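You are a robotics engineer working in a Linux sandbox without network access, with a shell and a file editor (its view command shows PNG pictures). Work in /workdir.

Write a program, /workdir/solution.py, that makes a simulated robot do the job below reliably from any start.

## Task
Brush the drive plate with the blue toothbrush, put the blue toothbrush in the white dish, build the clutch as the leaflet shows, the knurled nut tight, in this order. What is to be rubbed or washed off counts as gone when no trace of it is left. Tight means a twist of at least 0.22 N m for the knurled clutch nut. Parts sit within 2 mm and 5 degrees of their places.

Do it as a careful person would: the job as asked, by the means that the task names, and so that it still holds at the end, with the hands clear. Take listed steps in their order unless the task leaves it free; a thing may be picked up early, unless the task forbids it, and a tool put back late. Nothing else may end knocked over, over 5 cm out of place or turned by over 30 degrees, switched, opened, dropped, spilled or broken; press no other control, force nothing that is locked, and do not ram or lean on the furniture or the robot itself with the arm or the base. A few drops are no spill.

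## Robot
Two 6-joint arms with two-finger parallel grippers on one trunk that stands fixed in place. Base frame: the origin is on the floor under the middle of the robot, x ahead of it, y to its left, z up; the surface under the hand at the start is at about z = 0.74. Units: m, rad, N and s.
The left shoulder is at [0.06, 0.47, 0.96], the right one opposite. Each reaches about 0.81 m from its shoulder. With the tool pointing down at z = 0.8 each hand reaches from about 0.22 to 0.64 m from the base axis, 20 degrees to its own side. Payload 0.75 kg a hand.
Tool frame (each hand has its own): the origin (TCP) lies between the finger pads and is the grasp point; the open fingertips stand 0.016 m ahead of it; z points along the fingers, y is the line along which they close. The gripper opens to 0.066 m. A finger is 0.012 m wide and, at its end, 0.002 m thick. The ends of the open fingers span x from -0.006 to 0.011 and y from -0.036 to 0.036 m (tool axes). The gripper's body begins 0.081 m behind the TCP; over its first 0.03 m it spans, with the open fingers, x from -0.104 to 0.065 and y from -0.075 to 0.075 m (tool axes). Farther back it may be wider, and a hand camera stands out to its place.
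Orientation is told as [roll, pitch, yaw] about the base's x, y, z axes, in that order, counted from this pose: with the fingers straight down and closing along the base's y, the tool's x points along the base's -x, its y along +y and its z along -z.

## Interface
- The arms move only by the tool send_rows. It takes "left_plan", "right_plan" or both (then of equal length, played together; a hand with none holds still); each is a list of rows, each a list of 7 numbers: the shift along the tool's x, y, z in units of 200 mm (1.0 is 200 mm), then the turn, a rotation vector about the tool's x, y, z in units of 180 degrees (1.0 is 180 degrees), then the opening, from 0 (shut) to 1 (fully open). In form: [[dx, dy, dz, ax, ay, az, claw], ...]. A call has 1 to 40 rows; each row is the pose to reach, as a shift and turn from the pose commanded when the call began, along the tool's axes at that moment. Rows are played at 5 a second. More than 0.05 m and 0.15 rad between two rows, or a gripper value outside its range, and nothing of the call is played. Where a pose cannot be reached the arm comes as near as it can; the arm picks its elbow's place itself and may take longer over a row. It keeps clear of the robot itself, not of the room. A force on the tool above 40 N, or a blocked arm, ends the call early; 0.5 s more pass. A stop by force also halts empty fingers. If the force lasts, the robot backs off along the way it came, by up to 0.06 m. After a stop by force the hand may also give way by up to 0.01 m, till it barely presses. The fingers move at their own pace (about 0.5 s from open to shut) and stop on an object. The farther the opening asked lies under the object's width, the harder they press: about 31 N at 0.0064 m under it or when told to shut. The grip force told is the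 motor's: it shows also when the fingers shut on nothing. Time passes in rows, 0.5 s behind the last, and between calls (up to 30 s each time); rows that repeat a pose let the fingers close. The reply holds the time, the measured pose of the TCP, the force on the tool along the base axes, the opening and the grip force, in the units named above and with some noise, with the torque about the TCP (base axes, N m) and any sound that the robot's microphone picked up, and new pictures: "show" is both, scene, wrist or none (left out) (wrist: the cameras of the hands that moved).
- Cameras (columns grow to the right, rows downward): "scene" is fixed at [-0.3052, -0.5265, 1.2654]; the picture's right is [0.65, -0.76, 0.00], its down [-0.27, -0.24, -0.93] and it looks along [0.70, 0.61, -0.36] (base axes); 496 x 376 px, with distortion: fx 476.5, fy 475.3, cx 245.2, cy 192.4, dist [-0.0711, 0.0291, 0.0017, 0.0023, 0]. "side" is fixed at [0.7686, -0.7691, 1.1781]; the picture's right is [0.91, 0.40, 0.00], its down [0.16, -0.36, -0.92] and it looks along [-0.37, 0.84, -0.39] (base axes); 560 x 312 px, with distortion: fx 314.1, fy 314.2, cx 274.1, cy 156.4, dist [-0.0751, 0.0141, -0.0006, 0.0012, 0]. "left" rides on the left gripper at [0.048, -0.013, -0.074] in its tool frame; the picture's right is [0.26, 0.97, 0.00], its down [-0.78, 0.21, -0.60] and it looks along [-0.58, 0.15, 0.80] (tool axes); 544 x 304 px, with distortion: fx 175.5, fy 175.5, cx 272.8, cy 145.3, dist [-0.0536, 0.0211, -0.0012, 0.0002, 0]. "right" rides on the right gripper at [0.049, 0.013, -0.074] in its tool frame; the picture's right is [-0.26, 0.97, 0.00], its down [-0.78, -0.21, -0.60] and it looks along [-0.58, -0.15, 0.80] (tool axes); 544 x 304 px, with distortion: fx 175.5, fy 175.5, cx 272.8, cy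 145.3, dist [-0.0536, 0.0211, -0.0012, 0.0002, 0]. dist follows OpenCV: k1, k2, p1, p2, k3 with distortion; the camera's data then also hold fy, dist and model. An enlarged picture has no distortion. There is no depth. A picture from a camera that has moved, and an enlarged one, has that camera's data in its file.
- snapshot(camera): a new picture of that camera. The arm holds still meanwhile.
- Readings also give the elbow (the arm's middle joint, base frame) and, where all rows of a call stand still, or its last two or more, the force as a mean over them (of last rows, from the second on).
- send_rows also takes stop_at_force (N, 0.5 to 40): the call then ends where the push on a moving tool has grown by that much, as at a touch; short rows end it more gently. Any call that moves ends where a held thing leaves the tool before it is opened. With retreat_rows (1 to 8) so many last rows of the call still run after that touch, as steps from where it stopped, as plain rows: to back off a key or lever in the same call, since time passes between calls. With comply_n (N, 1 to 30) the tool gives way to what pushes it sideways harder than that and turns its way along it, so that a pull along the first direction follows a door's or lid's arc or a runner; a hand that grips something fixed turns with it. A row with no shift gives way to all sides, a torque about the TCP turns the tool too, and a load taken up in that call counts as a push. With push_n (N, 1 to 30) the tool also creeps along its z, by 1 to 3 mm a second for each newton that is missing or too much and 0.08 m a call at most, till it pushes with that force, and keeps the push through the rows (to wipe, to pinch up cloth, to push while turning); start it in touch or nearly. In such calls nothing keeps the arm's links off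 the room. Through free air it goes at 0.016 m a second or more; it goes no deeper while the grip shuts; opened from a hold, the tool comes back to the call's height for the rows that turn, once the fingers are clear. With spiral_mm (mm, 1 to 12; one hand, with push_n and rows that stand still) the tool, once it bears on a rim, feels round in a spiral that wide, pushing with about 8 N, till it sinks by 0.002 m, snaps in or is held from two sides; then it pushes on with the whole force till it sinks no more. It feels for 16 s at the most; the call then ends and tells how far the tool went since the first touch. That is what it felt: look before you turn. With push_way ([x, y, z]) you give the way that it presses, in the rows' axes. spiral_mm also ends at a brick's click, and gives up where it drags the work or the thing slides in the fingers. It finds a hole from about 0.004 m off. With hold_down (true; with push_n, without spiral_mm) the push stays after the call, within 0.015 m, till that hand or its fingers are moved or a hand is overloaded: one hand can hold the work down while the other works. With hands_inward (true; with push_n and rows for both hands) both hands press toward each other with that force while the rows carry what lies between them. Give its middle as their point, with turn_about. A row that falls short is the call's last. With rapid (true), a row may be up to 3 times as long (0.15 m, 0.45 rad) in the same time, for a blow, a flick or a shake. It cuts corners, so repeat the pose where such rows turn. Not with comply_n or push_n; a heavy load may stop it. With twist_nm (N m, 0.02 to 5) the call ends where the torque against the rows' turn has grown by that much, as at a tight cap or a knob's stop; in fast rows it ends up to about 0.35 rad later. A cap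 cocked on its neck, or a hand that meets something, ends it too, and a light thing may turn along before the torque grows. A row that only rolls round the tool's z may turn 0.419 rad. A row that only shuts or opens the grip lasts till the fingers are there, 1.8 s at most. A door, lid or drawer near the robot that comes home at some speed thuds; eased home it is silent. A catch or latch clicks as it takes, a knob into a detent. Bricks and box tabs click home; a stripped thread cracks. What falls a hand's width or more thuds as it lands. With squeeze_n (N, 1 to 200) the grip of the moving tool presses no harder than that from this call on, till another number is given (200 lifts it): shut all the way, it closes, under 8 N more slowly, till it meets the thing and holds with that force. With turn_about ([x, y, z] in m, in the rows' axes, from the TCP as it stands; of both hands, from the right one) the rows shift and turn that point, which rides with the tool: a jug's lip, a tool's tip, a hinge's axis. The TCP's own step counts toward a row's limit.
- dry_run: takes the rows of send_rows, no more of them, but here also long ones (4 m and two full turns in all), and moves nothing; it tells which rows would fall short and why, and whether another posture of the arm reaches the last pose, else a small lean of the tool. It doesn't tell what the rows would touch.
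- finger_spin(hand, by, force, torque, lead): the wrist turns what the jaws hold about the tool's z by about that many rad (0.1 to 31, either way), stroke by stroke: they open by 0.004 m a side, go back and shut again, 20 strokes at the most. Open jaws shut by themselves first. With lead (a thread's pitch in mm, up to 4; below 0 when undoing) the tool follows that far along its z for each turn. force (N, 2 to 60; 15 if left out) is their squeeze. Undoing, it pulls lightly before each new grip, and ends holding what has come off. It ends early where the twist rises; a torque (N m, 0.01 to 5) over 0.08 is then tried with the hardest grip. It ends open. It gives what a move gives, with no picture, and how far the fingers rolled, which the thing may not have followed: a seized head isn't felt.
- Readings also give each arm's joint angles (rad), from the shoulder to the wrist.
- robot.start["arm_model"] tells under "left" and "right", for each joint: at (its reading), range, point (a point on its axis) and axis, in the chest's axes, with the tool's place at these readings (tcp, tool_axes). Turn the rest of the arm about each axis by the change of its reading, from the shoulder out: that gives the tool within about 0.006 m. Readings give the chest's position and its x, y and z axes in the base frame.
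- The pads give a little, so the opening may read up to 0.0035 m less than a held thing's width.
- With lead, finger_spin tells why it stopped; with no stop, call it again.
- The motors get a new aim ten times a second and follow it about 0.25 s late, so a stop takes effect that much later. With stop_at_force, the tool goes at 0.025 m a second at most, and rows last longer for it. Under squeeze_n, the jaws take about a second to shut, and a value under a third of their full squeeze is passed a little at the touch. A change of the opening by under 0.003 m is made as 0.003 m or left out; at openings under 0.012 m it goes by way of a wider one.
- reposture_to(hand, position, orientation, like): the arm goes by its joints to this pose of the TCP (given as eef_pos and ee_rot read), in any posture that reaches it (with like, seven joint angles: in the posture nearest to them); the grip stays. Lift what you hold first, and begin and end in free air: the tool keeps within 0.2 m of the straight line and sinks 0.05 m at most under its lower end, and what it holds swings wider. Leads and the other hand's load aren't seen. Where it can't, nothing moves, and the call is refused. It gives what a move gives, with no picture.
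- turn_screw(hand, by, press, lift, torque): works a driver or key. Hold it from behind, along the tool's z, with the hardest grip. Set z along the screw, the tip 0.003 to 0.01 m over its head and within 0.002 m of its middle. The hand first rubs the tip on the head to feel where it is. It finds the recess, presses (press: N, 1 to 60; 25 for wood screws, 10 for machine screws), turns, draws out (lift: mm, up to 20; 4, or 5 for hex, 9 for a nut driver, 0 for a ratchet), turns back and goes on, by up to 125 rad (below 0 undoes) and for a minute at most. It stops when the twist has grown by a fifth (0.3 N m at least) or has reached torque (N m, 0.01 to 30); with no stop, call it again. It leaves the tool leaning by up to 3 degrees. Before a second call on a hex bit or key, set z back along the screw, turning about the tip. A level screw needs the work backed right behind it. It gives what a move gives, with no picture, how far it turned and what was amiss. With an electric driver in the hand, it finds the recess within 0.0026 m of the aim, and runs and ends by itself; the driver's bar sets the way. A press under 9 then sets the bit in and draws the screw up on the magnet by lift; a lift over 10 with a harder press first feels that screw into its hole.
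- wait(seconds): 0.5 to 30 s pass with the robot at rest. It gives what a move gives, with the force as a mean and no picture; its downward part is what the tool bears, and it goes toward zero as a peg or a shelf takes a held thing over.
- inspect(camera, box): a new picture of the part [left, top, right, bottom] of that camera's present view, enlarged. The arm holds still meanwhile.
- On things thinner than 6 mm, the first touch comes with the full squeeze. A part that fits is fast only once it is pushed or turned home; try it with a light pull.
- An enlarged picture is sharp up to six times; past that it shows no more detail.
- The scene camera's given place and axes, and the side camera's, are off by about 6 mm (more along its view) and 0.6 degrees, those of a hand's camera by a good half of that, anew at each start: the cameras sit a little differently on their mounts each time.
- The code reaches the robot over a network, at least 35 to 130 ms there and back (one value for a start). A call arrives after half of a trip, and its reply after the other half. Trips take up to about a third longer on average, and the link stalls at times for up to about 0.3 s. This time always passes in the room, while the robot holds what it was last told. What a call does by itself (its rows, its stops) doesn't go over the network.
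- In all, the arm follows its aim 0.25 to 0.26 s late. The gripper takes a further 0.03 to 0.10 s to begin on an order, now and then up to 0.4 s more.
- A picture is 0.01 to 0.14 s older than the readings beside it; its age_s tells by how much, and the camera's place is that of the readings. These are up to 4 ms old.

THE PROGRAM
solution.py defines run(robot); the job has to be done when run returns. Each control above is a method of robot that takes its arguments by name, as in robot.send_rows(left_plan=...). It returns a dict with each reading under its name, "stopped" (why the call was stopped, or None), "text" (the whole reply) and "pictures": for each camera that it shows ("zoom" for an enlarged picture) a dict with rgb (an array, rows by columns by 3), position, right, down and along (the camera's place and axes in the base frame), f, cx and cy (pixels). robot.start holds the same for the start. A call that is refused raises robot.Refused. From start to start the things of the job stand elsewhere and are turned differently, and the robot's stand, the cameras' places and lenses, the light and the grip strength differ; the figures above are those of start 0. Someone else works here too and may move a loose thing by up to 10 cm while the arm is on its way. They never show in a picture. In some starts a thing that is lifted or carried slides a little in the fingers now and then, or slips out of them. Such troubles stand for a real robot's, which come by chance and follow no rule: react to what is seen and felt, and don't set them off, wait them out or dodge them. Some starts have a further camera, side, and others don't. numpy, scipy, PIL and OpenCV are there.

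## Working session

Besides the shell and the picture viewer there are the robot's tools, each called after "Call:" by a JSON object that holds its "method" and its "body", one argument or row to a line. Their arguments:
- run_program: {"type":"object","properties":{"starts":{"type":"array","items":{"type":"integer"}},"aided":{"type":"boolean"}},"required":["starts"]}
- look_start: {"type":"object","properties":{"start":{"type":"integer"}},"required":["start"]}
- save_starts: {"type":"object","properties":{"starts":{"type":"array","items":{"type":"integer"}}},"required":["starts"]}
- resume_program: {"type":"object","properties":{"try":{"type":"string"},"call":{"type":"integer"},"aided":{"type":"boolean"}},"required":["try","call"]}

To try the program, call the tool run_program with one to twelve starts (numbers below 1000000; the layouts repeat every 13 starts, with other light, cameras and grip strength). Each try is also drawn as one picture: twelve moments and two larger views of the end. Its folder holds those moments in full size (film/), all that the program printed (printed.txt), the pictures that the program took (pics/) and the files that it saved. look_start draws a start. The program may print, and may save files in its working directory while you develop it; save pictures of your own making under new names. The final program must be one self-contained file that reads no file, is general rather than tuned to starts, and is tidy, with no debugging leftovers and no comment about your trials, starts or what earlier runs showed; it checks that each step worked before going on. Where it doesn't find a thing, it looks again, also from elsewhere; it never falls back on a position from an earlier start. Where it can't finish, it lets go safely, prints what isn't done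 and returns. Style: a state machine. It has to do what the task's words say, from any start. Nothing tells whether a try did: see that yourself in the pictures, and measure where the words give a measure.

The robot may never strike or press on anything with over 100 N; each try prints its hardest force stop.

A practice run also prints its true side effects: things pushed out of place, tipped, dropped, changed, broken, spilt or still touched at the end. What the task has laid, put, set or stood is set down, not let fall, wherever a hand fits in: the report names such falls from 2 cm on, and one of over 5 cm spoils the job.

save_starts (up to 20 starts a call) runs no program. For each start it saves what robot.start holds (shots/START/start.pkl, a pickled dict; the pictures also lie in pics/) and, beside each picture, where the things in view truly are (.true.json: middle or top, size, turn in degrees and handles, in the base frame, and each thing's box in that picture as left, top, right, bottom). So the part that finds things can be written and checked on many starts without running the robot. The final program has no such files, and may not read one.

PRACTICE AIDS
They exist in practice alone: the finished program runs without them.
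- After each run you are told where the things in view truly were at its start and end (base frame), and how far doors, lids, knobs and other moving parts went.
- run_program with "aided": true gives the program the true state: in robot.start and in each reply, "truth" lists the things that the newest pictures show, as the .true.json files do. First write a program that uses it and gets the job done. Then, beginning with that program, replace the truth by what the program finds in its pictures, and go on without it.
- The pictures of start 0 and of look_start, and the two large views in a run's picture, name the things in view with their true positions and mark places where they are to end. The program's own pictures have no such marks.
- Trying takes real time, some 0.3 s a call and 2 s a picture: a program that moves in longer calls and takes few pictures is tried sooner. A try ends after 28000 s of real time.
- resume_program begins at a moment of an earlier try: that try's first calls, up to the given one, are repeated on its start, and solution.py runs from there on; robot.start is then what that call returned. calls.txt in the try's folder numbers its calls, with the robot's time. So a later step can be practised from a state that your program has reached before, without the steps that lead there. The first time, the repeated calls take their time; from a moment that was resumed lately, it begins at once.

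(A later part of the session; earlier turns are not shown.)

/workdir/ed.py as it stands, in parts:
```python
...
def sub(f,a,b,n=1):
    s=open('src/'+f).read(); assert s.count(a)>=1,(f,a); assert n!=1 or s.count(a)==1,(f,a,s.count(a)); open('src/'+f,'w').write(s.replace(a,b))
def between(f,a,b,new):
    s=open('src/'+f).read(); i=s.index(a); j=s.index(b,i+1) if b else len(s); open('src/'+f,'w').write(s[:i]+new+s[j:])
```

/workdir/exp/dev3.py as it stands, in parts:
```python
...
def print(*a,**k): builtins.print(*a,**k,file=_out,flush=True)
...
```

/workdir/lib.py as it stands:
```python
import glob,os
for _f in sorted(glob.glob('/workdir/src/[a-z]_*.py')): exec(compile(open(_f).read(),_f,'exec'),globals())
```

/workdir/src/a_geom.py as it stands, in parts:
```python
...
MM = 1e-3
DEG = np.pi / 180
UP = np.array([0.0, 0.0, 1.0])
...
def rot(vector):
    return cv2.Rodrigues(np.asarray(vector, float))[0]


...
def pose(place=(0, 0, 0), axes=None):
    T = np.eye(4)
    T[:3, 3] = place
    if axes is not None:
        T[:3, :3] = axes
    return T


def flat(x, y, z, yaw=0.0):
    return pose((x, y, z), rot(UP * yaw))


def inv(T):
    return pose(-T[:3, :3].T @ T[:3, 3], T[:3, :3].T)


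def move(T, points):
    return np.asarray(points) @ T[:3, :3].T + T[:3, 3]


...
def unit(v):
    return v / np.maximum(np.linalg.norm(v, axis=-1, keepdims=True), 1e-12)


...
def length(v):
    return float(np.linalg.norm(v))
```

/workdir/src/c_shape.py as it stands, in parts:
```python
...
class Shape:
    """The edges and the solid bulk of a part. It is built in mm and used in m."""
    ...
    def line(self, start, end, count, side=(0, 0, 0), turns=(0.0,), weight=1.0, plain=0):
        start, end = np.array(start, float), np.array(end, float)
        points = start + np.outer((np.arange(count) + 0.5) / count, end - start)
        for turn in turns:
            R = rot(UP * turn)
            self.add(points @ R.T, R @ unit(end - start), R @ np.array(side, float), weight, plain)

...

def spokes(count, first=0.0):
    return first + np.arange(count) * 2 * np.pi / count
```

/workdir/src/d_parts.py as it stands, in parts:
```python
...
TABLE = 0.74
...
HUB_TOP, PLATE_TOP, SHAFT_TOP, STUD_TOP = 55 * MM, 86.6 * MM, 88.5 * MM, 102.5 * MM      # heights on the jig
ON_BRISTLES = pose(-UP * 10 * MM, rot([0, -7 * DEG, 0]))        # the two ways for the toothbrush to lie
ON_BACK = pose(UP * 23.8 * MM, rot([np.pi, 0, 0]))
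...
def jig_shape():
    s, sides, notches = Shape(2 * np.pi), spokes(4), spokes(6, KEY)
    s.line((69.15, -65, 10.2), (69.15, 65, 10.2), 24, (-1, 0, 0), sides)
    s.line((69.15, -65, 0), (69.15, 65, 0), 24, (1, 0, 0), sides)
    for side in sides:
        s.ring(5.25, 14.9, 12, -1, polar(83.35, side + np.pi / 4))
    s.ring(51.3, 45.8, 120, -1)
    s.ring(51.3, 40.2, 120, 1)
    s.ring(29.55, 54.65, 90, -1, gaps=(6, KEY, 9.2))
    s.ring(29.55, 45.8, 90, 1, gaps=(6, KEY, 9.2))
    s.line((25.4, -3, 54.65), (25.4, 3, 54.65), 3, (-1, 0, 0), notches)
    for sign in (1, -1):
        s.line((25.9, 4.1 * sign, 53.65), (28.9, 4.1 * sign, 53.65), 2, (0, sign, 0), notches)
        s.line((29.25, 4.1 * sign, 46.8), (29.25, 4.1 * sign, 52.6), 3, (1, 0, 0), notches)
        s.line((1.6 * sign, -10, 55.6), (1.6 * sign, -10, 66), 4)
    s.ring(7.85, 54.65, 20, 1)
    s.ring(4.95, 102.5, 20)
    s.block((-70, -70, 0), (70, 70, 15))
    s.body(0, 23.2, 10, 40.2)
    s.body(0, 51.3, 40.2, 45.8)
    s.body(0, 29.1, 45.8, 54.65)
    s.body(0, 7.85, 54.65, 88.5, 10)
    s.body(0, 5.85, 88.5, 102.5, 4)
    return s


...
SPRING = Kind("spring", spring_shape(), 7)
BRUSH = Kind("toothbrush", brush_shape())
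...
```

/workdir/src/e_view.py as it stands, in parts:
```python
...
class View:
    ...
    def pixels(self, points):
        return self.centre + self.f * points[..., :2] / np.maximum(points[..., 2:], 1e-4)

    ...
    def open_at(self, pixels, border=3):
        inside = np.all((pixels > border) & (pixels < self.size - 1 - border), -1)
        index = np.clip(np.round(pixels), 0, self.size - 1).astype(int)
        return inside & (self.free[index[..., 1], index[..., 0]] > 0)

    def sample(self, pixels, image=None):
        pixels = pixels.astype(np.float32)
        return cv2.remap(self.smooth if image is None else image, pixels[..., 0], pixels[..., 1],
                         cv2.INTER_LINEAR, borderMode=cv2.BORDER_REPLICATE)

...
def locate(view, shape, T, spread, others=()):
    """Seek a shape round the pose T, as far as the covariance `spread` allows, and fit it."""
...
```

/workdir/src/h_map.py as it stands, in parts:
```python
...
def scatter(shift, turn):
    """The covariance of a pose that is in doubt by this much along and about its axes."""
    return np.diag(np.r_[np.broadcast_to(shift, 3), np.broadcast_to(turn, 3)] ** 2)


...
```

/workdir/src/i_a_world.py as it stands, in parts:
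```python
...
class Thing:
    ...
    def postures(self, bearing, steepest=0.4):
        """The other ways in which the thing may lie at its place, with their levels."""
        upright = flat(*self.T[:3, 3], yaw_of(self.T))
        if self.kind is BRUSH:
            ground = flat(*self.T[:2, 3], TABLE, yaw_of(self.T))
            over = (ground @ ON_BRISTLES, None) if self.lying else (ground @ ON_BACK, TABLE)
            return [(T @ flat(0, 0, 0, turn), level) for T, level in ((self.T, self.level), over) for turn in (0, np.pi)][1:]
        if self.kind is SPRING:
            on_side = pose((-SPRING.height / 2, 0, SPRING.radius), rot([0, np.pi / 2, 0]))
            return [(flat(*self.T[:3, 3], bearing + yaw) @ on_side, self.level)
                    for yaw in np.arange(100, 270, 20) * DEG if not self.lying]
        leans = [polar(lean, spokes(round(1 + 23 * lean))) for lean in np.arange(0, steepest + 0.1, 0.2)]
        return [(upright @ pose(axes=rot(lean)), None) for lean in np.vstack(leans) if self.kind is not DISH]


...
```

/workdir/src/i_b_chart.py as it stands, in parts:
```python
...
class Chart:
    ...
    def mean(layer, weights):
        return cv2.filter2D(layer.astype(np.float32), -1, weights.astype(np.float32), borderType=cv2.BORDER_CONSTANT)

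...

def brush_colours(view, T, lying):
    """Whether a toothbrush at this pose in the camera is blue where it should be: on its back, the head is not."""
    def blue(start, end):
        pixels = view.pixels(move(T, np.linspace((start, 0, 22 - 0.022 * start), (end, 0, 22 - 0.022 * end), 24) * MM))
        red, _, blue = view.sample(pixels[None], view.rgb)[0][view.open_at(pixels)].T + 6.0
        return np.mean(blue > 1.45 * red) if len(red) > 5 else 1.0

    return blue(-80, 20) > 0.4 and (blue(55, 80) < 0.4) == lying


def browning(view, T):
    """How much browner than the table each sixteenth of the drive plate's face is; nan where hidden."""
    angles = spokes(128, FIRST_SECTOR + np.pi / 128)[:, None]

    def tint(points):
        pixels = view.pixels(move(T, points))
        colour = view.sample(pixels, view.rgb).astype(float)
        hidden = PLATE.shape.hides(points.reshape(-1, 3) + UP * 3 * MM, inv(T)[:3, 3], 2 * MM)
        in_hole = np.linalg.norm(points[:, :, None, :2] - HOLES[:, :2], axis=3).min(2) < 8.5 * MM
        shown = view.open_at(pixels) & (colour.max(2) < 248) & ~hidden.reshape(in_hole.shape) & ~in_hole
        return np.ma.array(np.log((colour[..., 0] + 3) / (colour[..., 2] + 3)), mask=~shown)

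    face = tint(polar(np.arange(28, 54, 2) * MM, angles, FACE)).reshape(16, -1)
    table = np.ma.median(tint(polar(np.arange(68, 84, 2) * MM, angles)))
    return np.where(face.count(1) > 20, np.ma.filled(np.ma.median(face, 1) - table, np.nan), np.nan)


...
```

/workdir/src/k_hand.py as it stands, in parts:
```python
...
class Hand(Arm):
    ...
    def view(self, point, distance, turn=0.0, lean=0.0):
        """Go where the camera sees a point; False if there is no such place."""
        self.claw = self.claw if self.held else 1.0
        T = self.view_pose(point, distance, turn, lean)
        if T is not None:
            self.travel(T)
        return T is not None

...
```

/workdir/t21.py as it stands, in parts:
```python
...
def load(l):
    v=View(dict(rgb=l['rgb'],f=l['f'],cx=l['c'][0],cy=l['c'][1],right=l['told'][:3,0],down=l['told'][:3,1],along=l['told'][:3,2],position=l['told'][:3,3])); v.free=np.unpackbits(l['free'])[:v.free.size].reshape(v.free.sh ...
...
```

```bash
cd /workdir && cat src/g_arm.py; cat src/a_geom.py
```

```text
# ----------------------------------------------------------------------------- the arms

class Arm:
    """One arm: its readings, the errors found in them, and its moves.

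    Poses are true ones. `errors` holds the joints' offsets (6), the base's shift and
    tilt (5) and the camera's place on its mount (6).
    """

    ERROR_SPREAD = np.r_[np.array([1.2, 1, 1, 4, 1.5, 4]) * DEG, np.array([3, 3, 4]) * MM,
                         np.full(2, 0.3 * DEG), np.array([4, 4, 7]) * MM, np.full(3, 0.4 * DEG)]
    PLAY = np.array([0.07, 0.85, 0.3, 0.1, 0.15, 0.1]) * DEG      # lag of each joint by friction
    SAG = np.array([0, -0.7, 0.1, 0, -0.2, 0]) * DEG              # and by the arm's weight
    RUN_UP = np.array([0.35, 0.3, 0.4, 0.5, 0.5, 0.5]) * DEG
    GIVE = 0.32 * DEG           # of the shoulder, for each newton in the hand
    STRETCH = 0.594             # the farthest that the wrist goes from the shoulder
    REACH = 0.745               # and the farthest that a slanting hand takes things from
    TOUCH = 4.0                 # friction alone reads as less upward force than this

    def __init__(self, robot, name):
        self.robot, self.name = robot, name
        start = robot.start
        self.chain = Chain(start["arm_model"][name], np.array(start["chest position"]).round(2))
        self.lens = start["pictures"][name]
        self.read(start)
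        self.told_mount = inv(self.told) @ View(self.lens).told
        self.errors = np.zeros(len(self.ERROR_SPREAD))
        self.claw = min(1.0, self.width / OPENING + 0.01)
        self.lag = np.c_[self.SAG, self.PLAY]           # per joint: steady part, part by direction
        self.lag_doubt = np.array([np.diag([0.5 * DEG, 0.25 * p]) ** 2 for p in self.PLAY])
        self.side = np.zeros(6)                         # which way each joint last went
        self.aim, self.goal = self.told, self.q

    def read(self, reply):
        axes = Rotation.from_euler("xyz", reply[self.name + "_ee_rot"]).as_matrix() @ FINGERS_DOWN
        self.told = pose(reply[self.name + "_eef_pos"], axes)
        self.q = self.chain.inverse(self.told)
        self.width = reply[self.name + "_width"]
        self.force = np.array(reply[self.name + "_wrist_force"])
        self.torque = np.array(reply[self.name + "_torque"])
        self.reply = reply

    def says(self, words):
        return words in self.reply["text"]

    # -- the calibrated model

    @property
    def base(self):
        foot = self.chain.shoulder
        return pose(foot) @ nudge(np.r_[self.errors[6:11], 0]) @ pose(-foot)

    @property
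    def mount(self):
        return self.told_mount @ nudge(self.errors[11:])

    def tool_at(self, q):
        return self.base @ self.chain.forward(q + self.errors[:6])[0]

    @property
    def tool(self):
        return self.tool_at(self.q)

    def joints_for(self, T):
        return self.chain.inverse(inv(self.base) @ T) - self.errors[:6]

    def camera_at(self, q):
        """The camera's pose, and its twist about the origin per joint angle and per error."""
        T, points, axes = self.chain.forward(q + self.errors[:6])
        camera = self.base @ T @ self.mount
        by_joint = np.c_[np.cross(points, axes), axes].T
        by_base = carry(pose(self.chain.shoulder))[:, :5]
        return camera, by_joint, np.c_[by_joint, by_base, carry(camera)]

    def strain(self, T):
        """How awkward a pose is for the arm; infinite if it is out of reach."""
        told = inv(self.base) @ T
        stretch = self.chain.stretch(told)
        if not 0.17 < stretch < self.STRETCH:
            return np.inf
        q = self.chain.inverse(told) - self.errors[:6]
        low, high = self.chain.limits.T
        if np.any((q < low + 0.05) | (q > high - 0.05)) or q[4] < 0.3 or abs(q[3]) > 1.7:
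            return np.inf
        return (max(0, (stretch - 0.56) / 0.034) ** 2 + max(0, (0.8 - q[4]) / 0.4) ** 2
                + 0.5 * q[3] ** 2 + 0.1 * q[5] ** 2)

    # -- moves

    def send(self, route, learn=None, **options):
        """Play joint angles as rows, each led by the lag that its joints will have."""
        aims, last, pace = [], self.aim, 3 if options.get("rapid") else 1
        for q in route:
            self.side = np.clip(self.side + (q - self.goal) / (0.06 * DEG), -1, 1)
            self.goal = q
            aim = self.chain.forward(q + self.lag[:, 0] + self.lag[:, 1] * self.side)[0]
            step = step_of(inv(last) @ aim)
            count = 1 + int(max(length(step[:3]) / 0.048, length(step[3:]) / 0.145) / pace)
            aims += [last @ nudge(step * (k + 1) / count) for k in range(count)]
            last = aim
        rows = []
        for aim in aims:
            step = step_of(inv(self.aim) @ aim)
            rows.append([*(step[:3] / 0.2).tolist(), *(step[3:] / np.pi).tolist(), self.claw])
            if len(rows) == 40 or length(step[3:]) > 2.5 or aim is aims[-1]:
                self.read(self.robot.send_rows(**{self.name + "_plan": rows}, **options))
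                self.aim, rows = aim, []
                if self.reply["stopped"] or self.says("commanded pose is now") or self.says("out of reach"):
                    self.resume()
                    return False
        if learn is not None and self.force[2] < self.TOUCH:
            self.learn(learn)
        return True

    def resume(self):
        """Take up from the readings after the robot has moved the arm by itself."""
        self.side, self.goal, self.aim = np.zeros(6), self.q, self.told
        self.lag_doubt[:, 0, 0] += (0.3 * self.PLAY) ** 2

    def learn(self, travel):
        """Correct the joints' lags by how far they came to rest from their goal."""
        for j, miss in enumerate(self.goal - self.q):
            doubt, h = self.lag_doubt[j], np.array([1.0, self.side[j]])
            doubt[0, 0] += (0.1 * DEG) ** 2 * (0.5 + 10 * travel)
            gain = doubt @ h / (h @ doubt @ h + (0.13 * DEG) ** 2)
            self.lag[j] += gain * np.clip(miss, -2 * DEG, 2 * DEG)
            doubt -= np.outer(gain, h @ doubt)
        play = np.clip(self.lag[:, 1], self.PLAY - 0.1 * DEG, 1.5 * self.PLAY)
        self.lag = np.c_[self.lag[:, 0] + (self.lag[:, 1] - play) * self.side, play]

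    def burden(self, weight):
        """Allow for the shoulder's sag under a weight that is taken up or, below 0, put off."""
        self.lag[1, 0] -= weight * self.GIVE
        self.lag_doubt[1, 0, 0] += (0.5 * weight * self.GIVE) ** 2

    def line(self, T, step, start=None):
        """Joint angles along a straight line of the tool."""
        start = self.tool_at(self.goal) if start is None else start
        shift, turn = T[:3, 3] - start[:3, 3], rotvec(T @ inv(start))
        count = int(np.ceil(max(length(shift) / step, length(turn) / 0.13, 1)))
        return [self.joints_for(pose(start[:3, 3] + shift * t, rot(turn * t) @ start[:3, :3]))
                for t in np.arange(1, count + 1) / count]

    def sweep(self, q):
        """Joint angles along a straight line of the joints."""
        change = q - self.goal
        count = int(np.ceil(max(np.abs(change) @ [0.65, 0.65, 0.4, 0.2, 0.2, 0] / 0.035,
                                length(change) / 0.12, 1)))
        return list(self.goal + np.outer(np.arange(1, count + 1) / count, change))

    def slide(self, T, step, **options):
        route = self.line(T, step)
        return self.send(route + route[-1:], **options)

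    def stroke(self, T, height, free=False):
        """Come down on a pose from above. The joints stick, so each takes a run-up and arrives
        from a known side. A stroke that touches nothing teaches how far they lag."""
        heights = np.r_[np.linspace(height, 2.5 * MM, 1 + int(height / (4 * MM))), 1 * MM, 0, 0]
        down = [self.joints_for(shifted(T, UP * z)) for z in heights]
        start = down[0] - np.where(down[-1] >= down[0], 1, -1) * self.RUN_UP
        route = self.line(shifted(T, UP * height), 8 * MM)[:-1] + [start, start] + down
        return self.send(route, learn=0.1 if free else None)

    def miss(self, T, point=TIP):
        """By what a point of the hand is off from where it would be at this pose."""
        return move(self.tool, point) - move(T, point)

    def poise(self, T, point=TIP, within=0.7 * MM):
        """Repeat strokes in free air until they end close to the pose."""
        for _ in range(4):
            if not self.stroke(T, 9 * MM, free=True):
                return False
            if length(self.miss(T, point)) < within:
                break
        return True

    def ease(self):
        """Take the strain off the shoulder, which would else creep on or keep pressing."""
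        self.side[1] *= 0.4
        self.goal = np.r_[self.goal[0], self.q[1], self.goal[2:]]

    def raised(self, T, lift):
        """The pose that much higher, drawn in as far as the arm's reach demands."""
        inward = unit(np.r_[(self.chain.shoulder - T[:3, 3])[:2], 0])
        for pull in np.arange(0, 0.2, 0.003):
            high = shifted(T, UP * lift + inward * pull)
            if self.chain.stretch(inv(self.base) @ high) < self.STRETCH + 3 * MM:
                break
        return high

    def grip(self, width, rows=4, **options):
        self.claw = float(np.clip(width / OPENING, 0, 1))
        return self.send([self.goal] * rows, **options)

    def bearing(self, point):
        """The direction from the shoulder to a point."""
        return np.arctan2(*(point - self.chain.shoulder)[1::-1])

    # -- pictures

    def look(self, points=None, margin=0.1, zoom=6.0):
        """A picture from the hand's camera, enlarged round points given in the camera's frame."""
        size = np.array(self.lens["rgb"].shape[1::-1], float)
        low, span = np.zeros(2), size
        if points is not None:
            xy = points[:, :2] / np.maximum(points[:, 2:], 0.02)
            square = np.minimum(np.sum(xy ** 2, 1, keepdims=True), 3)
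            xy *= 1 + self.lens["dist"][0] * square + self.lens["dist"][1] * square ** 2
            pixels = np.clip(xy * self.lens["f"] + [self.lens["cx"], self.lens["cy"]], 0, size)
            span = size * np.clip(np.max(np.ptp(pixels, axis=0) / size) * (1 + margin), 1 / zoom, 1)
            low = np.clip((pixels.min(0) + pixels.max(0) - span) / 2, 0, size - span)
        box = [int(v) for v in np.round(np.r_[low, low + span])]
        view = View(self.robot.inspect(camera=self.name, box=box)["pictures"]["zoom"])
        view.q = self.chain.inverse(view.told @ inv(self.told_mount))
        return view

"""Brush the drive plate, put the toothbrush in its dish and build the clutch.

The hands' cameras find the things by fitting their known shapes to the pictures, and the same
fits correct the arms' readings. The right hand brushes and the left hand builds. The class Job,
at the end of this file, is the state machine.
"""

from functools import cache
from itertools import product

import cv2
import numpy as np
from scipy.spatial import cKDTree
from scipy.spatial.transform import Rotation

MM = 1e-3
DEG = np.pi / 180
UP = np.array([0.0, 0.0, 1.0])
FINGERS_DOWN = np.diag([-1.0, 1.0, -1.0])


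# ----------------------------------------------------------------------------- poses

def rot(vector):
    return cv2.Rodrigues(np.asarray(vector, float))[0]


def rotvec(matrix):
    return Rotation.from_matrix(matrix[:3, :3]).as_rotvec()


def pose(place=(0, 0, 0), axes=None):
    T = np.eye(4)
    T[:3, 3] = place
    if axes is not None:
        T[:3, :3] = axes
    return T


def flat(x, y, z, yaw=0.0):
    return pose((x, y, z), rot(UP * yaw))


def inv(T):
    return pose(-T[:3, :3].T @ T[:3, 3], T[:3, :3].T)


def move(T, points):
    return np.asarray(points) @ T[:3, :3].T + T[:3, 3]


def shifted(T, shift):
    return pose(T[:3, 3] + shift, T[:3, :3])


def nudge(step):
    """The pose that shifts by step[:3] and turns by step[3:]."""
    return pose(step[:3], rot(step[3:]))


def step_of(T):
    return np.r_[T[:3, 3], rotvec(T)]


def carry(T):
    """The matrix that takes a small step from the frame T to the frame that T is given in."""
    R = T[:3, :3]
    return np.block([[R, np.cross(T[:3, 3], R.T).T], [np.zeros((3, 3)), R]])


def yaw_of(T):
    return np.arctan2(T[1, 0], T[0, 0])


def tilt_of(T):
    return np.arccos(np.clip(abs(T[2, 2]), 0, 1))


def wrap(angle, period=2 * np.pi):
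    return (angle + period / 2) % period - period / 2


def unit(v):
    return v / np.maximum(np.linalg.norm(v, axis=-1, keepdims=True), 1e-12)


def polar(radius, angle, z=0.0):
    radius, angle, z = np.broadcast_arrays(radius, angle, z)
    return np.stack([radius * np.cos(angle), radius * np.sin(angle), z], -1)


def length(v):
    return float(np.linalg.norm(v))
```

```bash
cd /workdir && cat > t34.py <<'E'
from lib import *
import pickle
for run in('038_start89','038_start78','038_start67','038_start70','036_start89'):
    D=pickle.load(open(f'runs/{run}/log.pkl','rb'))['log']; o=[]
    for i,l in enumerate(D):
        if l['tag']=='sight_toothbrush':
            t=l['truth']; t=t if isinstance(t,list) else t['things']; t=[x for x in t if x['name']=='blue toothbrush']
            if t: o.append('%d:t%s,y%d'%(i,t[0].get('tilt'),t[0]['yaw']))
    print(run,*o)
print(t)
E
python3 t34.py; grep -B8 -A6 "toothbrush slipped" runs/026_start24/out.txt | cut -c1-200
```

```text
038_start89 33:t177,y-2 34:t177,y-2 36:t80,y-75 37:t80,y-75 38:t80,y-75 40:t80,y-75 41:t80,y-75 46:t80,y-75 53:t80,y-75 63:t80,y-75 64:t80,y-75 65:t80,y-75 66:t80,y-75 67:t80,y-75 69:t80,y-75 70:t80,y-75 75:t80,y-75 82:t80,y-75 92:t80,y-75 93:t80,y-75 94:t80,y-75 95:t80,y-75 96:t80,y-75 98:t80,y-75 99:t80,y-75 104:t80,y-75 111:t80,y-75 112:t80,y-75 122:t80,y-75 123:t80,y-75
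038_start78 33:t177,y-1 34:t177,y-1 36:t8,y-52 37:t8,y-52 38:t8,y-52 39:t8,y-52 40:t8,y-52 42:t8,y-52 43:t8,y-52 44:t8,y-52 45:t8,y-52 47:t80,y-60 48:t80,y-60 49:t80,y-60 55:t80,y-60 62:t80,y-60 63:t80,y-60 73:t80,y-60 74:t80,y-60 75:t80,y-60 81:t80,y-60 88:t80,y-60 89:t80,y-60 99:t80,y-60 100:t80,y-60 101:t80,y-60 107:t80,y-60 114:t80,y-60 115:t80,y-60
038_start67 33:t177,y-8 34:t177,y-8 36:t80,y-51 37:t80,y-51 38:t80,y-51 40:t80,y-51 41:t80,y-51 42:t80,y-51 43:t80,y-51 44:t80,y-51
038_start70 33:t177,y-8 34:t177,y-8 36:t80,y92 37:t80,y92 38:t80,y92 40:t80,y92 41:t80,y92 46:t80,y92 47:t80,y92 54:t80,y92 55:t80,y92 56:t80,y92 57:t80,y92 58:t80,y92 59:t80,y92 60:t80,y92 63:t175,y-10 64:t175,y-10 65:t175,y-10
036_start89 33:t177,y-2 34:t3,y-8 35:t3,y-8 37:t3,y-8 38:t3,y-8 39:t3,y-6 40:t3,y-6 41:t2,y-6 42:t2,y-6 43:t2,y-6 44:t2,y-6 45:t2,y-6
[{'name': 'blue toothbrush', 'centre': [0.413, -0.167, 0.747], 'size': [0.19, 0.016, 0.015], 'yaw': -6.0, 'tilt': 2, 'foot_top_z': [0.74, 0.755]}]
  33 sight toothbrush 0.99 142 [-2.7  0.7  0.6  0.  -0.   0.2]  T(413,-114,15) d[-3  3  0] y-2/-2 t177
  grip right t18 h -42 s0.505 w12 
  34 sight toothbrush 0.86 54 [-1.6  0.1  0.9  0.  -0.2  0.2]  T(413,-114,15) d[-5  3  0] y-2/-2 t177
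  take [-2.3 -1.4 -2.1] [-2.4 -1.9  1.9] w32.0
  take [1.  1.7 1.5] [0.9 1.  3.2] w32.0
  take [ 1.  -0.2  0.9] [0.8 0.7 1.8] w32.0
  closed [ 0.1 -0.9 -0.4] [-1.1 -0.7  0. ] w11.2
   TEXT stopped in row 7 (right hand): the held thing left the tool; the commanded pose is now the measured one
Trouble: the toothbrush slipped out of the hand.
== recover t=261 cpu 18 
== take_brush t=264 cpu 18 
  35 sight toothbrush 0.98 145 [ 1.3  2.1  1.8  3.4 -1.5 -3.8]  T(410,-114,14) d[-4  2  2] y-5/-5 t178
  grip right t27 h -46 s0.474 w12 
  36 sight toothbrush 1.00 57 [-2.   0.8  0.1 -0.1 -0.7  0.1]  T(410,-114,14) d[-6  3  2] y-5/-5 t178
  take [-1.7 -0.5 -1.6] [-3.2 -3.8  2.1] w31.4
```

```bash
cd /workdir && cat > t35.py <<'E'
from lib import *
import pickle
ims=[]
for run,idx in(('038_start89',(37,63,65)),('038_start78',(36,47,73)),('038_start67',(36,41)),('038_start70',(36,55)),('036_start89',(33,34))):
    D=pickle.load(open(f'runs/{run}/log.pkl','rb'))['log']
    for i in idx:
        im=cv2.resize(D[i]['rgb'][:,:,::-1],(660,369),interpolation=cv2.INTER_AREA); cv2.putText(im,f'{run} {i}',(5,20),0,.6,(0,0,255),2); ims.append(im)
print(D[33]['rgb'].shape)
cv2.imwrite('v/a.png',np.vstack([np.hstack(ims[k:k+3]) for k in range(0,12,3)]))
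E
python3 t35.py
```

```text
(307, 544, 3)
```

View /workdir/v/a.png

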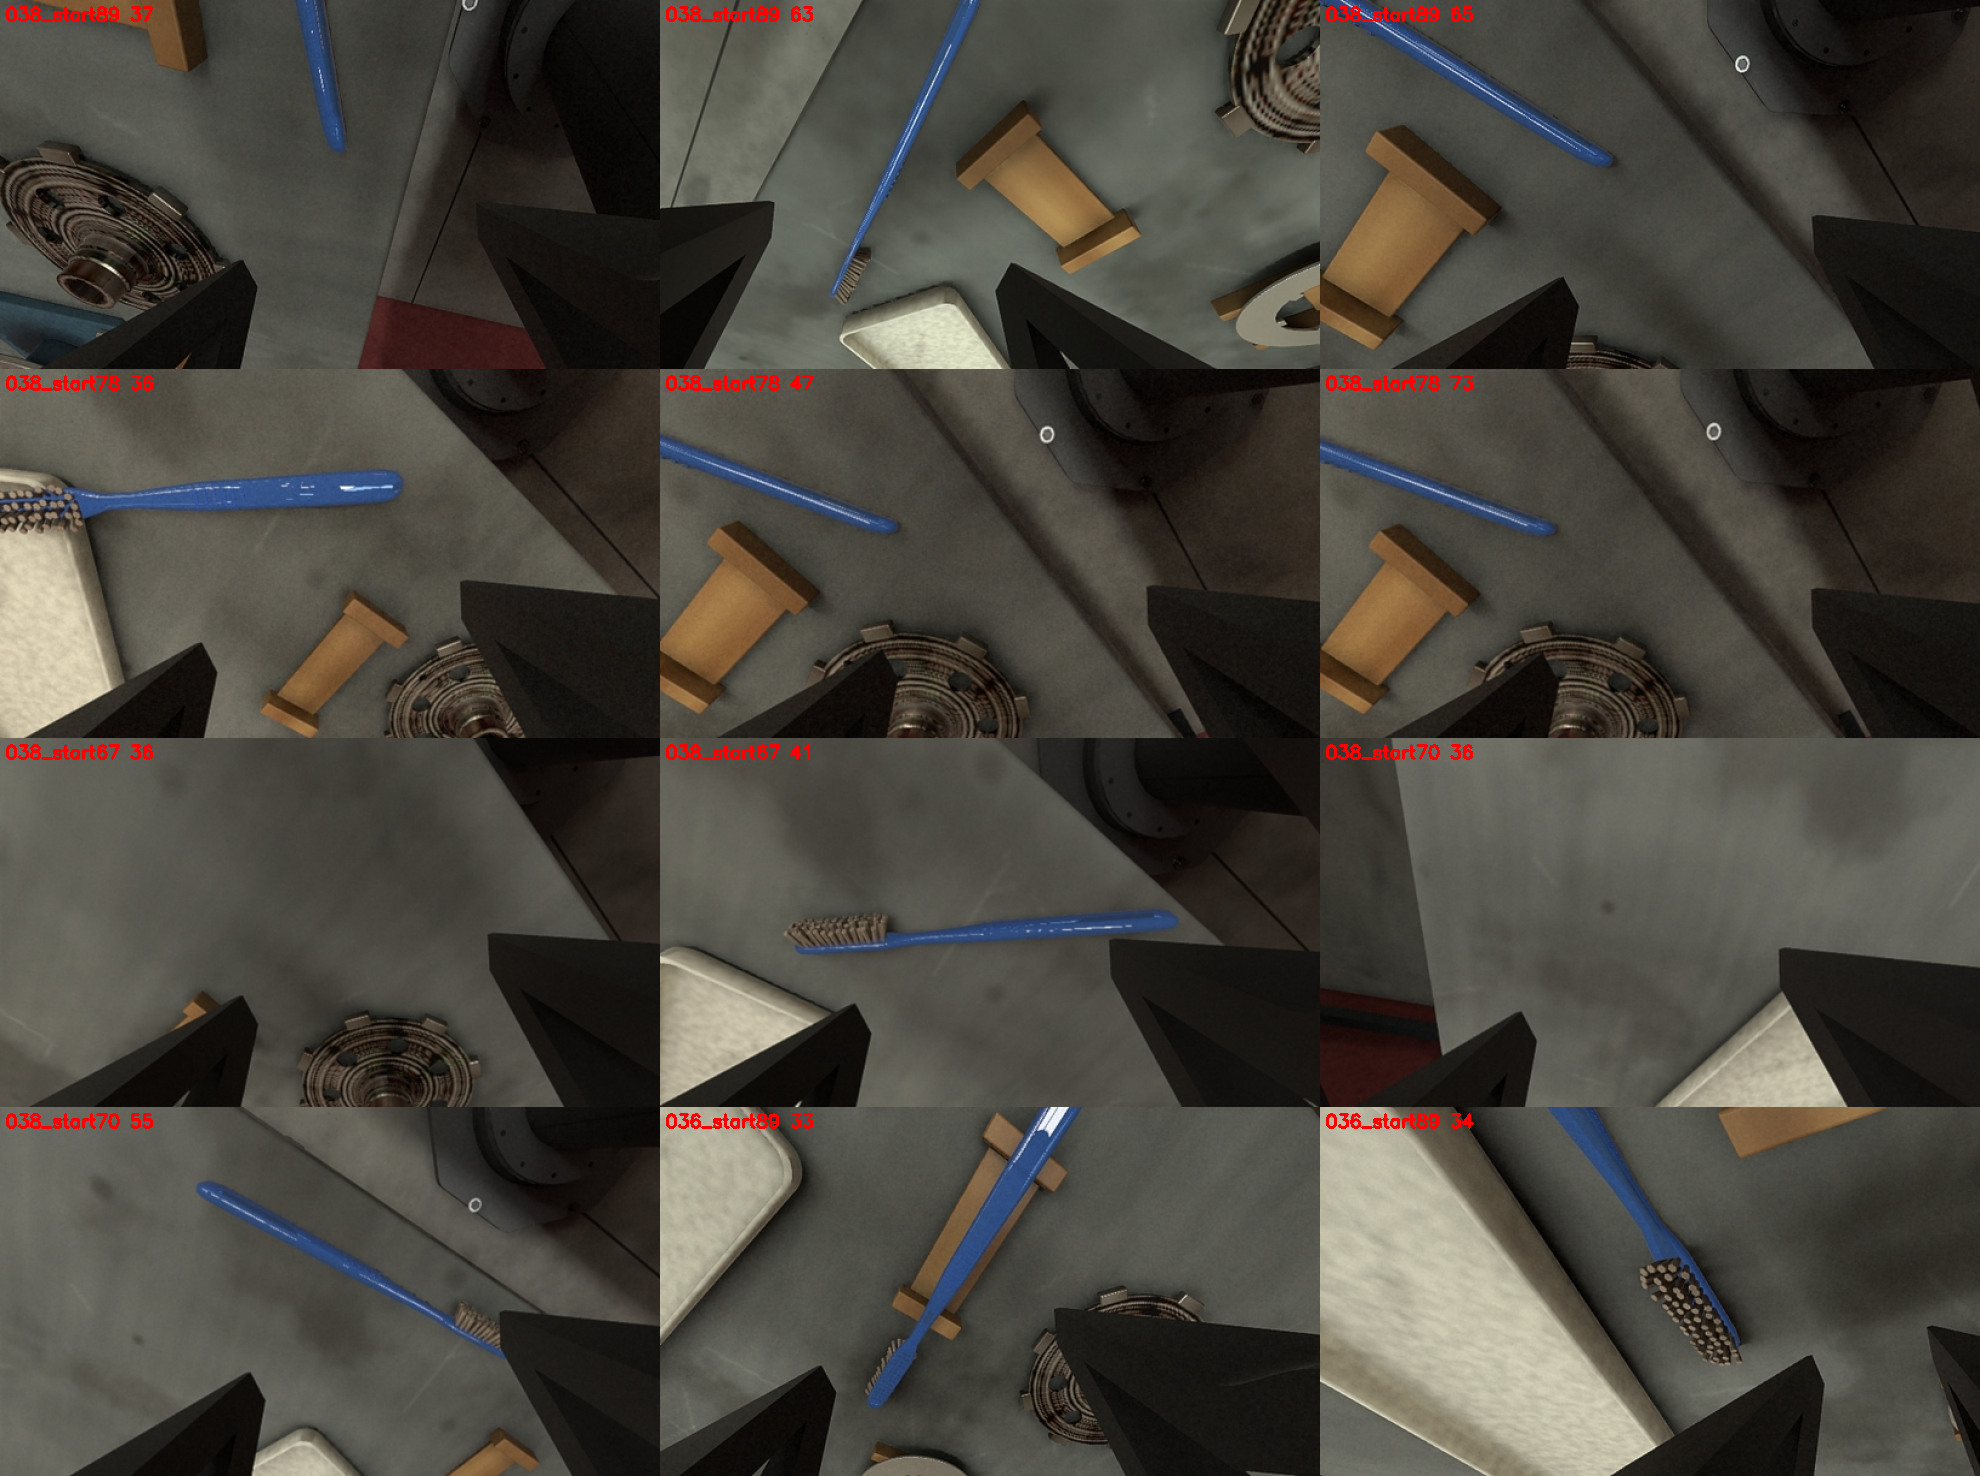

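```bash
cd /workdir && cat > t36.py <<'E'
from lib import *
import pickle
from t21 import load
ims=[]
for run,i,z in(('038_start67',41,.0065),('038_start67',42,.0065),('038_start70',55,.0065),('038_start70',58,.0065),('038_start89',63,.0065)):
    l=pickle.load(open(f'runs/{run}/log.pkl','rb'))['log'][i]; v=load(l)
    t=l['truth']; t=t if isinstance(t,list) else t['things']; t=[x for x in t if x['name']=='blue toothbrush'][0]
    T=flat(*t['centre'][:2],TABLE+z,t['yaw']*DEG)
    g=np.stack(np.meshgrid(np.arange(-110,110,.125),np.arange(20,-20,-.125),[0]),-1)[:,:,0]*MM
    im=v.sample(v.pixels(move(inv(l['cam'])@T,g)),v.rgb)[:,:,::-1].copy()
    im=np.clip(im*1.6,0,255).astype(np.uint8)
    for x in range(-100,101,10): cv2.line(im,((x+110)*8,0),((x+110)*8,10),(0,255,255),1); cv2.putText(im,str(x),((x+110)*8-10,24),0,.45,(0,255,255),1)
    for y in range(-15,16,5): cv2.line(im,(0,(20-y)*8),(1760,(20-y)*8),(0,140,140),1) if y%10==0 else cv2.line(im,(0,(20-y)*8),(20,(20-y)*8),(0,255,255),1)
    print(run,i,t,move(inv(T),l['cam'][:3,3])*1e3); ims.append(im)
cv2.imwrite('v/a.png',np.vstack(ims))
E
python3 t36.py
```

```text
038_start67 41 {'name': 'blue toothbrush', 'centre': [0.282, -0.209, 0.747], 'size': [0.19, 0.016, 0.015], 'yaw': -51.0, 'tilt': 80, 'foot_top_z': [0.738, 0.757]} [ -5.1 -60.  183.6]
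038_start67 42 {'name': 'blue toothbrush', 'centre': [0.282, -0.209, 0.747], 'size': [0.19, 0.016, 0.015], 'yaw': -51.0, 'tilt': 80, 'foot_top_z': [0.738, 0.757]} [ -3.5 -60.5 182.7]
038_start70 55 {'name': 'blue toothbrush', 'centre': [0.296, -0.227, 0.747], 'size': [0.19, 0.016, 0.015], 'yaw': 92.0, 'tilt': 80, 'foot_top_z': [0.738, 0.757]} [-31.5  38.9 193.6]
038_start70 58 {'name': 'blue toothbrush', 'centre': [0.296, -0.227, 0.747], 'size': [0.19, 0.016, 0.015], 'yaw': 92.0, 'tilt': 80, 'foot_top_z': [0.738, 0.757]} [ 16.7 -29.5 120.1]
038_start89 63 {'name': 'blue toothbrush', 'centre': [0.325, -0.165, 0.747], 'size': [0.19, 0.016, 0.015], 'yaw': -75.0, 'tilt': 80, 'foot_top_z': [0.738, 0.757]} [-115.5  -36.6  168.1]
```

View /workdir/v/a.png

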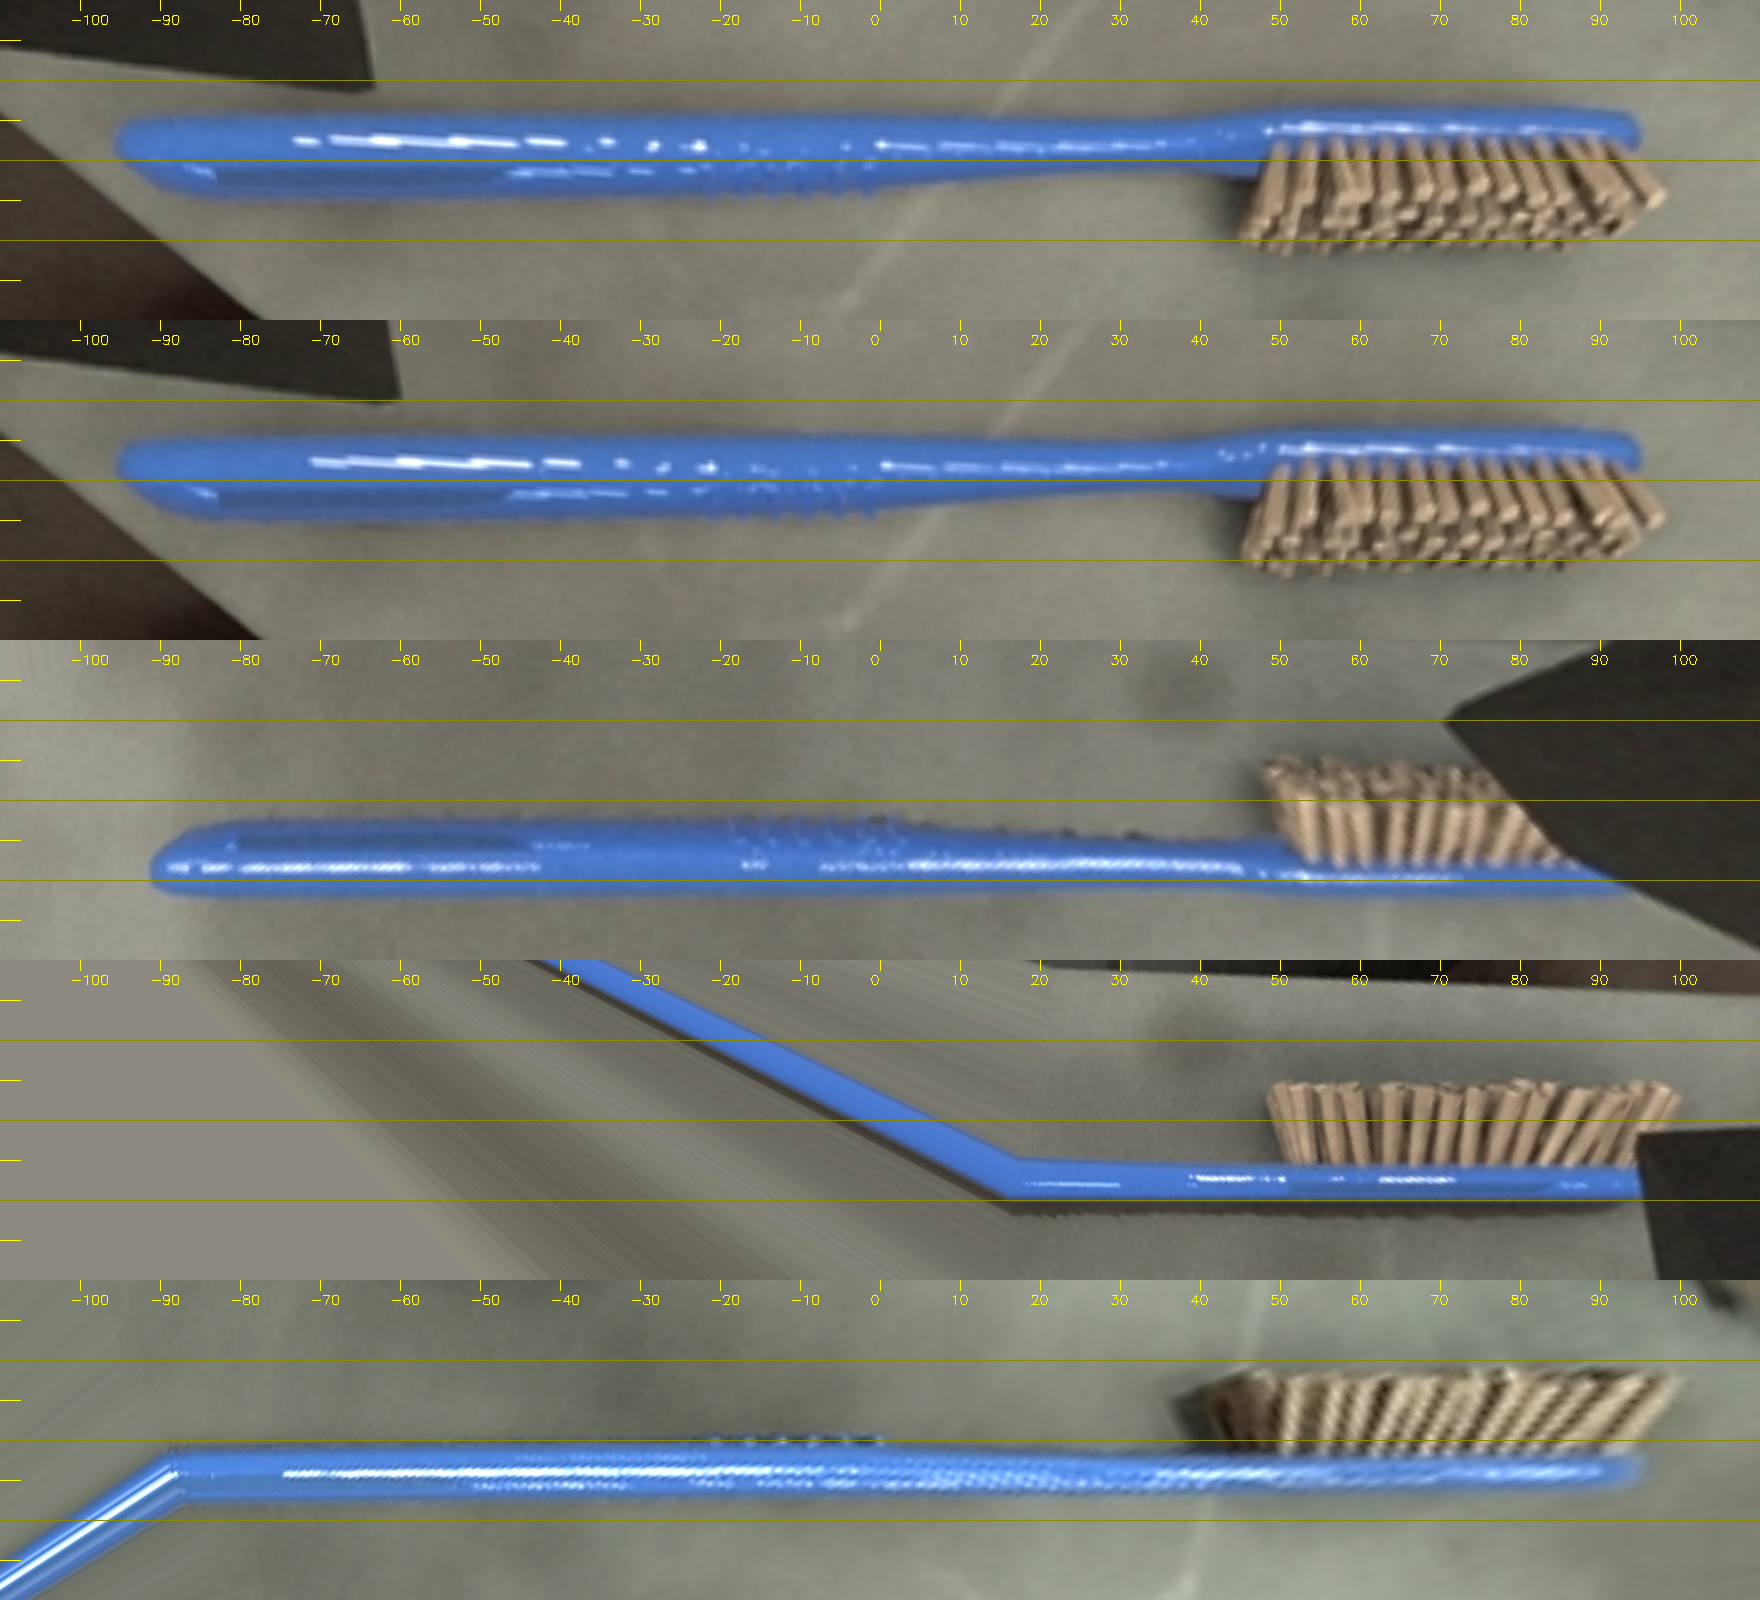

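```bash
cd /workdir && cp -r src bak/src_ctx16b && cat ed.py && cat t32.py && cat > e1.py <<'E'
from ed import *
sub('c_shape.py','''def spokes(count, first=0.0):''','''class Rod(Shape):
    """A flat rod along x. Its edges are given as seen from above, and move round it with the eye."""

    def __init__(self, places, thicknesses):
        super().__init__(2 * np.pi)
        self.profile = np.array([places, thicknesses]) * MM

    def edges(self, eye):
        points, tangents, weight, plain = super().edges(eye)
        x, y, z = points.T
        half = np.c_[np.abs(y), np.minimum(np.abs(y), np.interp(x, *self.profile) / 2)]
        across = unit(np.c_[np.zeros(len(x)), eye[2] - z, np.full(len(x), -eye[1])])
        across *= (np.linalg.norm(half * across[:, 1:], 1.6, 1) / half[:, 0])[:, None]
        return points * [1, 0, 1] + across * y[:, None], tangents * [1, 0, 1] + across * tangents[:, 1:2], weight, plain


def spokes(count, first=0.0):''')
sub('d_parts.py','''    s = Shape(2 * np.pi)
    side = [(-95, 0)''','''    s = Rod((-10, 30), (6.8, 4.3))
    side = [(-95, 0)''')
between('d_parts.py','ON_BRISTLES = ','HOLES = ','''ON_BRISTLES = pose(-UP * 10 * MM, rot([0, -7 * DEG, 0]))        # the toothbrush on the table
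FALLEN = [pose(UP * height * MM, rot([roll * DEG, 0, 0]) @ rot([0, -1.5 * DEG, 0])) @ pose(-UP * 20 * MM)
          for roll, height in ((180, 3), (100, 6.5), (-100, 6.5))]      # on its back and on its sides
''')
between('i_a_world.py','''            over = (ground @ ON_BRISTLES''','''        if self.kind is SPRING:''','''            ways = [(ground @ ON_BRISTLES if self.lying else self.T, None)] + [(ground @ T, TABLE) for T in FALLEN]
            return [(T @ flat(0, 0, 0, turn), level) for T, level in ways for turn in (0, np.pi)]
''')
between('i_b_chart.py','def brush_colours','def browning','''def brush_colours(view, T, fallen):
    """Whether a toothbrush at this pose in the camera has a blue handle, and a head that shows
    its blue back or, if it has fallen over, its tufts."""
    def along(start, end, z):
        pixels = view.pixels(move(T, np.linspace((start, 0, z), (end, 0, z), 30) * MM))
        colours = view.sample(pixels[None], view.rgb)[0][view.open_at(pixels)] + 6.0
        if len(colours) < 8:
            return True, True
        blue = np.mean(colours[:, 2] > 1.45 * colours[:, 0]) > 0.4
        return blue, not blue and np.median(np.abs(np.diff(np.log(colours[:, 0])))) > 0.04

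    return along(-80, 20, 21)[0] and (along(54, 86, 9)[1] if fallen else along(54, 86, 19)[0])


''')
E
python3 e1.py && cat > t33.py <<'E'
from lib import *
import pickle,sys,glob
from t21 import load
# normal case: old outline against the new one
old=Shape(2*np.pi); old.rows=BRUSH.shape.rows; old.blocks=BRUSH.shape.blocks
np.set_printoptions(precision=1,suppress=True,linewidth=190)
for run in sorted(glob.glob('runs/03[346]_*')):
    D=pickle.load(open(f'{run}/log.pkl','rb'))['log']; o=[]; n=0
    for i,l in enumerate(D):
        if l['tag'] in('sight_toothbrush','hold_toothbrush'):
            n+=1
            if n>3 and i<len(D)-1 and any(m['tag']=='hold_toothbrush' for m in D[i+1:]): continue
            v=load(l); sp=scatter(np.array([2,2,1])*MM,np.array([.3,1,2])*DEG)
            a,b=(locate(v,s,l['Ts'][0],sp) for s in(old,BRUSH.shape))
            o.append('%s%d:%.0f>%.0f(%.1f)%d'%(l['tag'][0],i,a.share*100,b.share*100,length((a.T-b.T)[:3,3])*1e3,brush_colours(v,b.T,False)))
    print(run[5:],*o[:8])
E
python3 t33.py
```

```text
import re
def sub(f,a,b,n=1):
    s=open('src/'+f).read(); assert s.count(a)>=1,(f,a); assert n!=1 or s.count(a)==1,(f,a,s.count(a)); open('src/'+f,'w').write(s.replace(a,b))
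def between(f,a,b,new):
    s=open('src/'+f).read(); i=s.index(a); j=s.index(b,i+1) if b else len(s); open('src/'+f,'w').write(s[:i]+new+s[j:])
# flip feasibility on all layouts
from lib import *
import mock,time,sys,pickle
np.set_printoptions(precision=2,suppress=True)
NAMES={FRICTION:'friction disc',STEEL:'steel disc',PLATE:'drive plate',COVER:'spring cover',NUT:'knurled clutch nut',SPRING:'clutch spring',BRUSH:'blue toothbrush',BRUSH_REST:'brush rest',DISH:'brush dish'}
def world(lay):
    m=mock.Mock(lay); w=World(); w.things=[Thing(JIG,flat(*mock.JIGS[lay],TABLE))]
    for k,n in NAMES.items():
        for t in m.truth:
            if t['name']==n:
                c=t.get('centre',t.get('top')); z=TABLE+REST*(k in DISCS); w.things.append(Thing(k,flat(c[0],c[1],z,t['yaw']*DEG+(np.pi/2 if k is DISH else 0)),z))
                if k in DISCS: w.things.append(Thing(DISC_REST,flat(c[0],c[1],TABLE,t['yaw']*DEG)))
    w.ground=np.vstack([t.points[:,:2] for t in w.things]); w.things.append(Thing(LEAFLET,flat(mock.JIGS[lay][0]+.19,mock.JIGS[lay][1],TABLE)@pose(axes=rot([0,.436,0]))))
    return m,w
if __name__=='__main__':
  for lay in map(int,sys.argv[1:]):
    m,w=world(lay); h=Hand(m,'right',w); P=Planner(w); b=w.one(BRUSH); T0=b.T; o=[]
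    for d in ((0,.06),(0,-.06),(.06,.05),(-.06,.05),(.06,-.05),(-.06,-.05)):
        b.T=shifted(T0,np.r_[d,0])@ON_BACK
        if w.clearance(move(b.T,np.linspace(BRUSH_TAIL,BRUSH_TOE,18))*[1,1,0]+UP*(TABLE+.004),[b],floor=False)<.007: o.append('x'); continue
        g,_,c=P.best(h,b,lambda g:(0,None)); o.append('-' if g is None else 't%.0f/%.1f'%(tilt_of(b.T@g.T)/DEG,c))
    a=[]; t=time.time()
    for g in grips_for(b)[::2]:
        c,p,e=P.somersault(h,b,g.T); a.append('--' if p is None else '%.1f(%.0f)'%(c,yaw_of(e)/DEG))
    print(lay,*o,'|',*a,'%.0fs'%(time.time()-t),flush=True)
033_start54
033_start56
033_start59
033_start62
034_start66 s83:100>100(0.0)1 s84:99>99(0.2)1 h85:100>100(0.6)1 h107:88>90(1.6)1 s108:96>95(0.0)1
034_start67 s33:98>98(0.3)1 s34:97>98(0.2)1 h35:98>100(0.5)1 h57:98>98(0.7)1 s58:99>99(0.1)1
034_start73 s33:34>34(0.1)0 s35:100>100(0.0)1 s36:100>99(0.1)1 h59:93>80(0.7)1 s60:100>100(0.0)1
034_start77 s33:98>98(0.4)1 s34:91>94(0.2)1 h35:90>98(0.3)1 h58:98>100(0.5)1 s59:100>100(0.2)1
036_start78 s51:99>99(0.3)1 s52:100>98(0.1)1 h53:89>94(0.4)1 h74:93>93(0.8)1 s75:100>100(0.1)1
036_start85 s33:97>98(0.2)1 s34:95>96(0.1)1 h35:100>100(0.2)1 h56:100>100(0.2)1 s57:98>98(0.0)1
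036_start88 s33:99>99(0.2)1 s34:100>100(0.1)1 h35:98>100(0.3)1 h57:100>100(0.3)1 s58:95>95(0.0)1
036_start89 s33:99>99(0.2)1 s34:48>41(2.2)0 s35:19>19(0.2)0 s37:78>73(0.5)0 s38:89>89(0.0)0 s39:87>87(0.8)0 s40:80>79(0.0)0 s41:95>91(0.6)0
```

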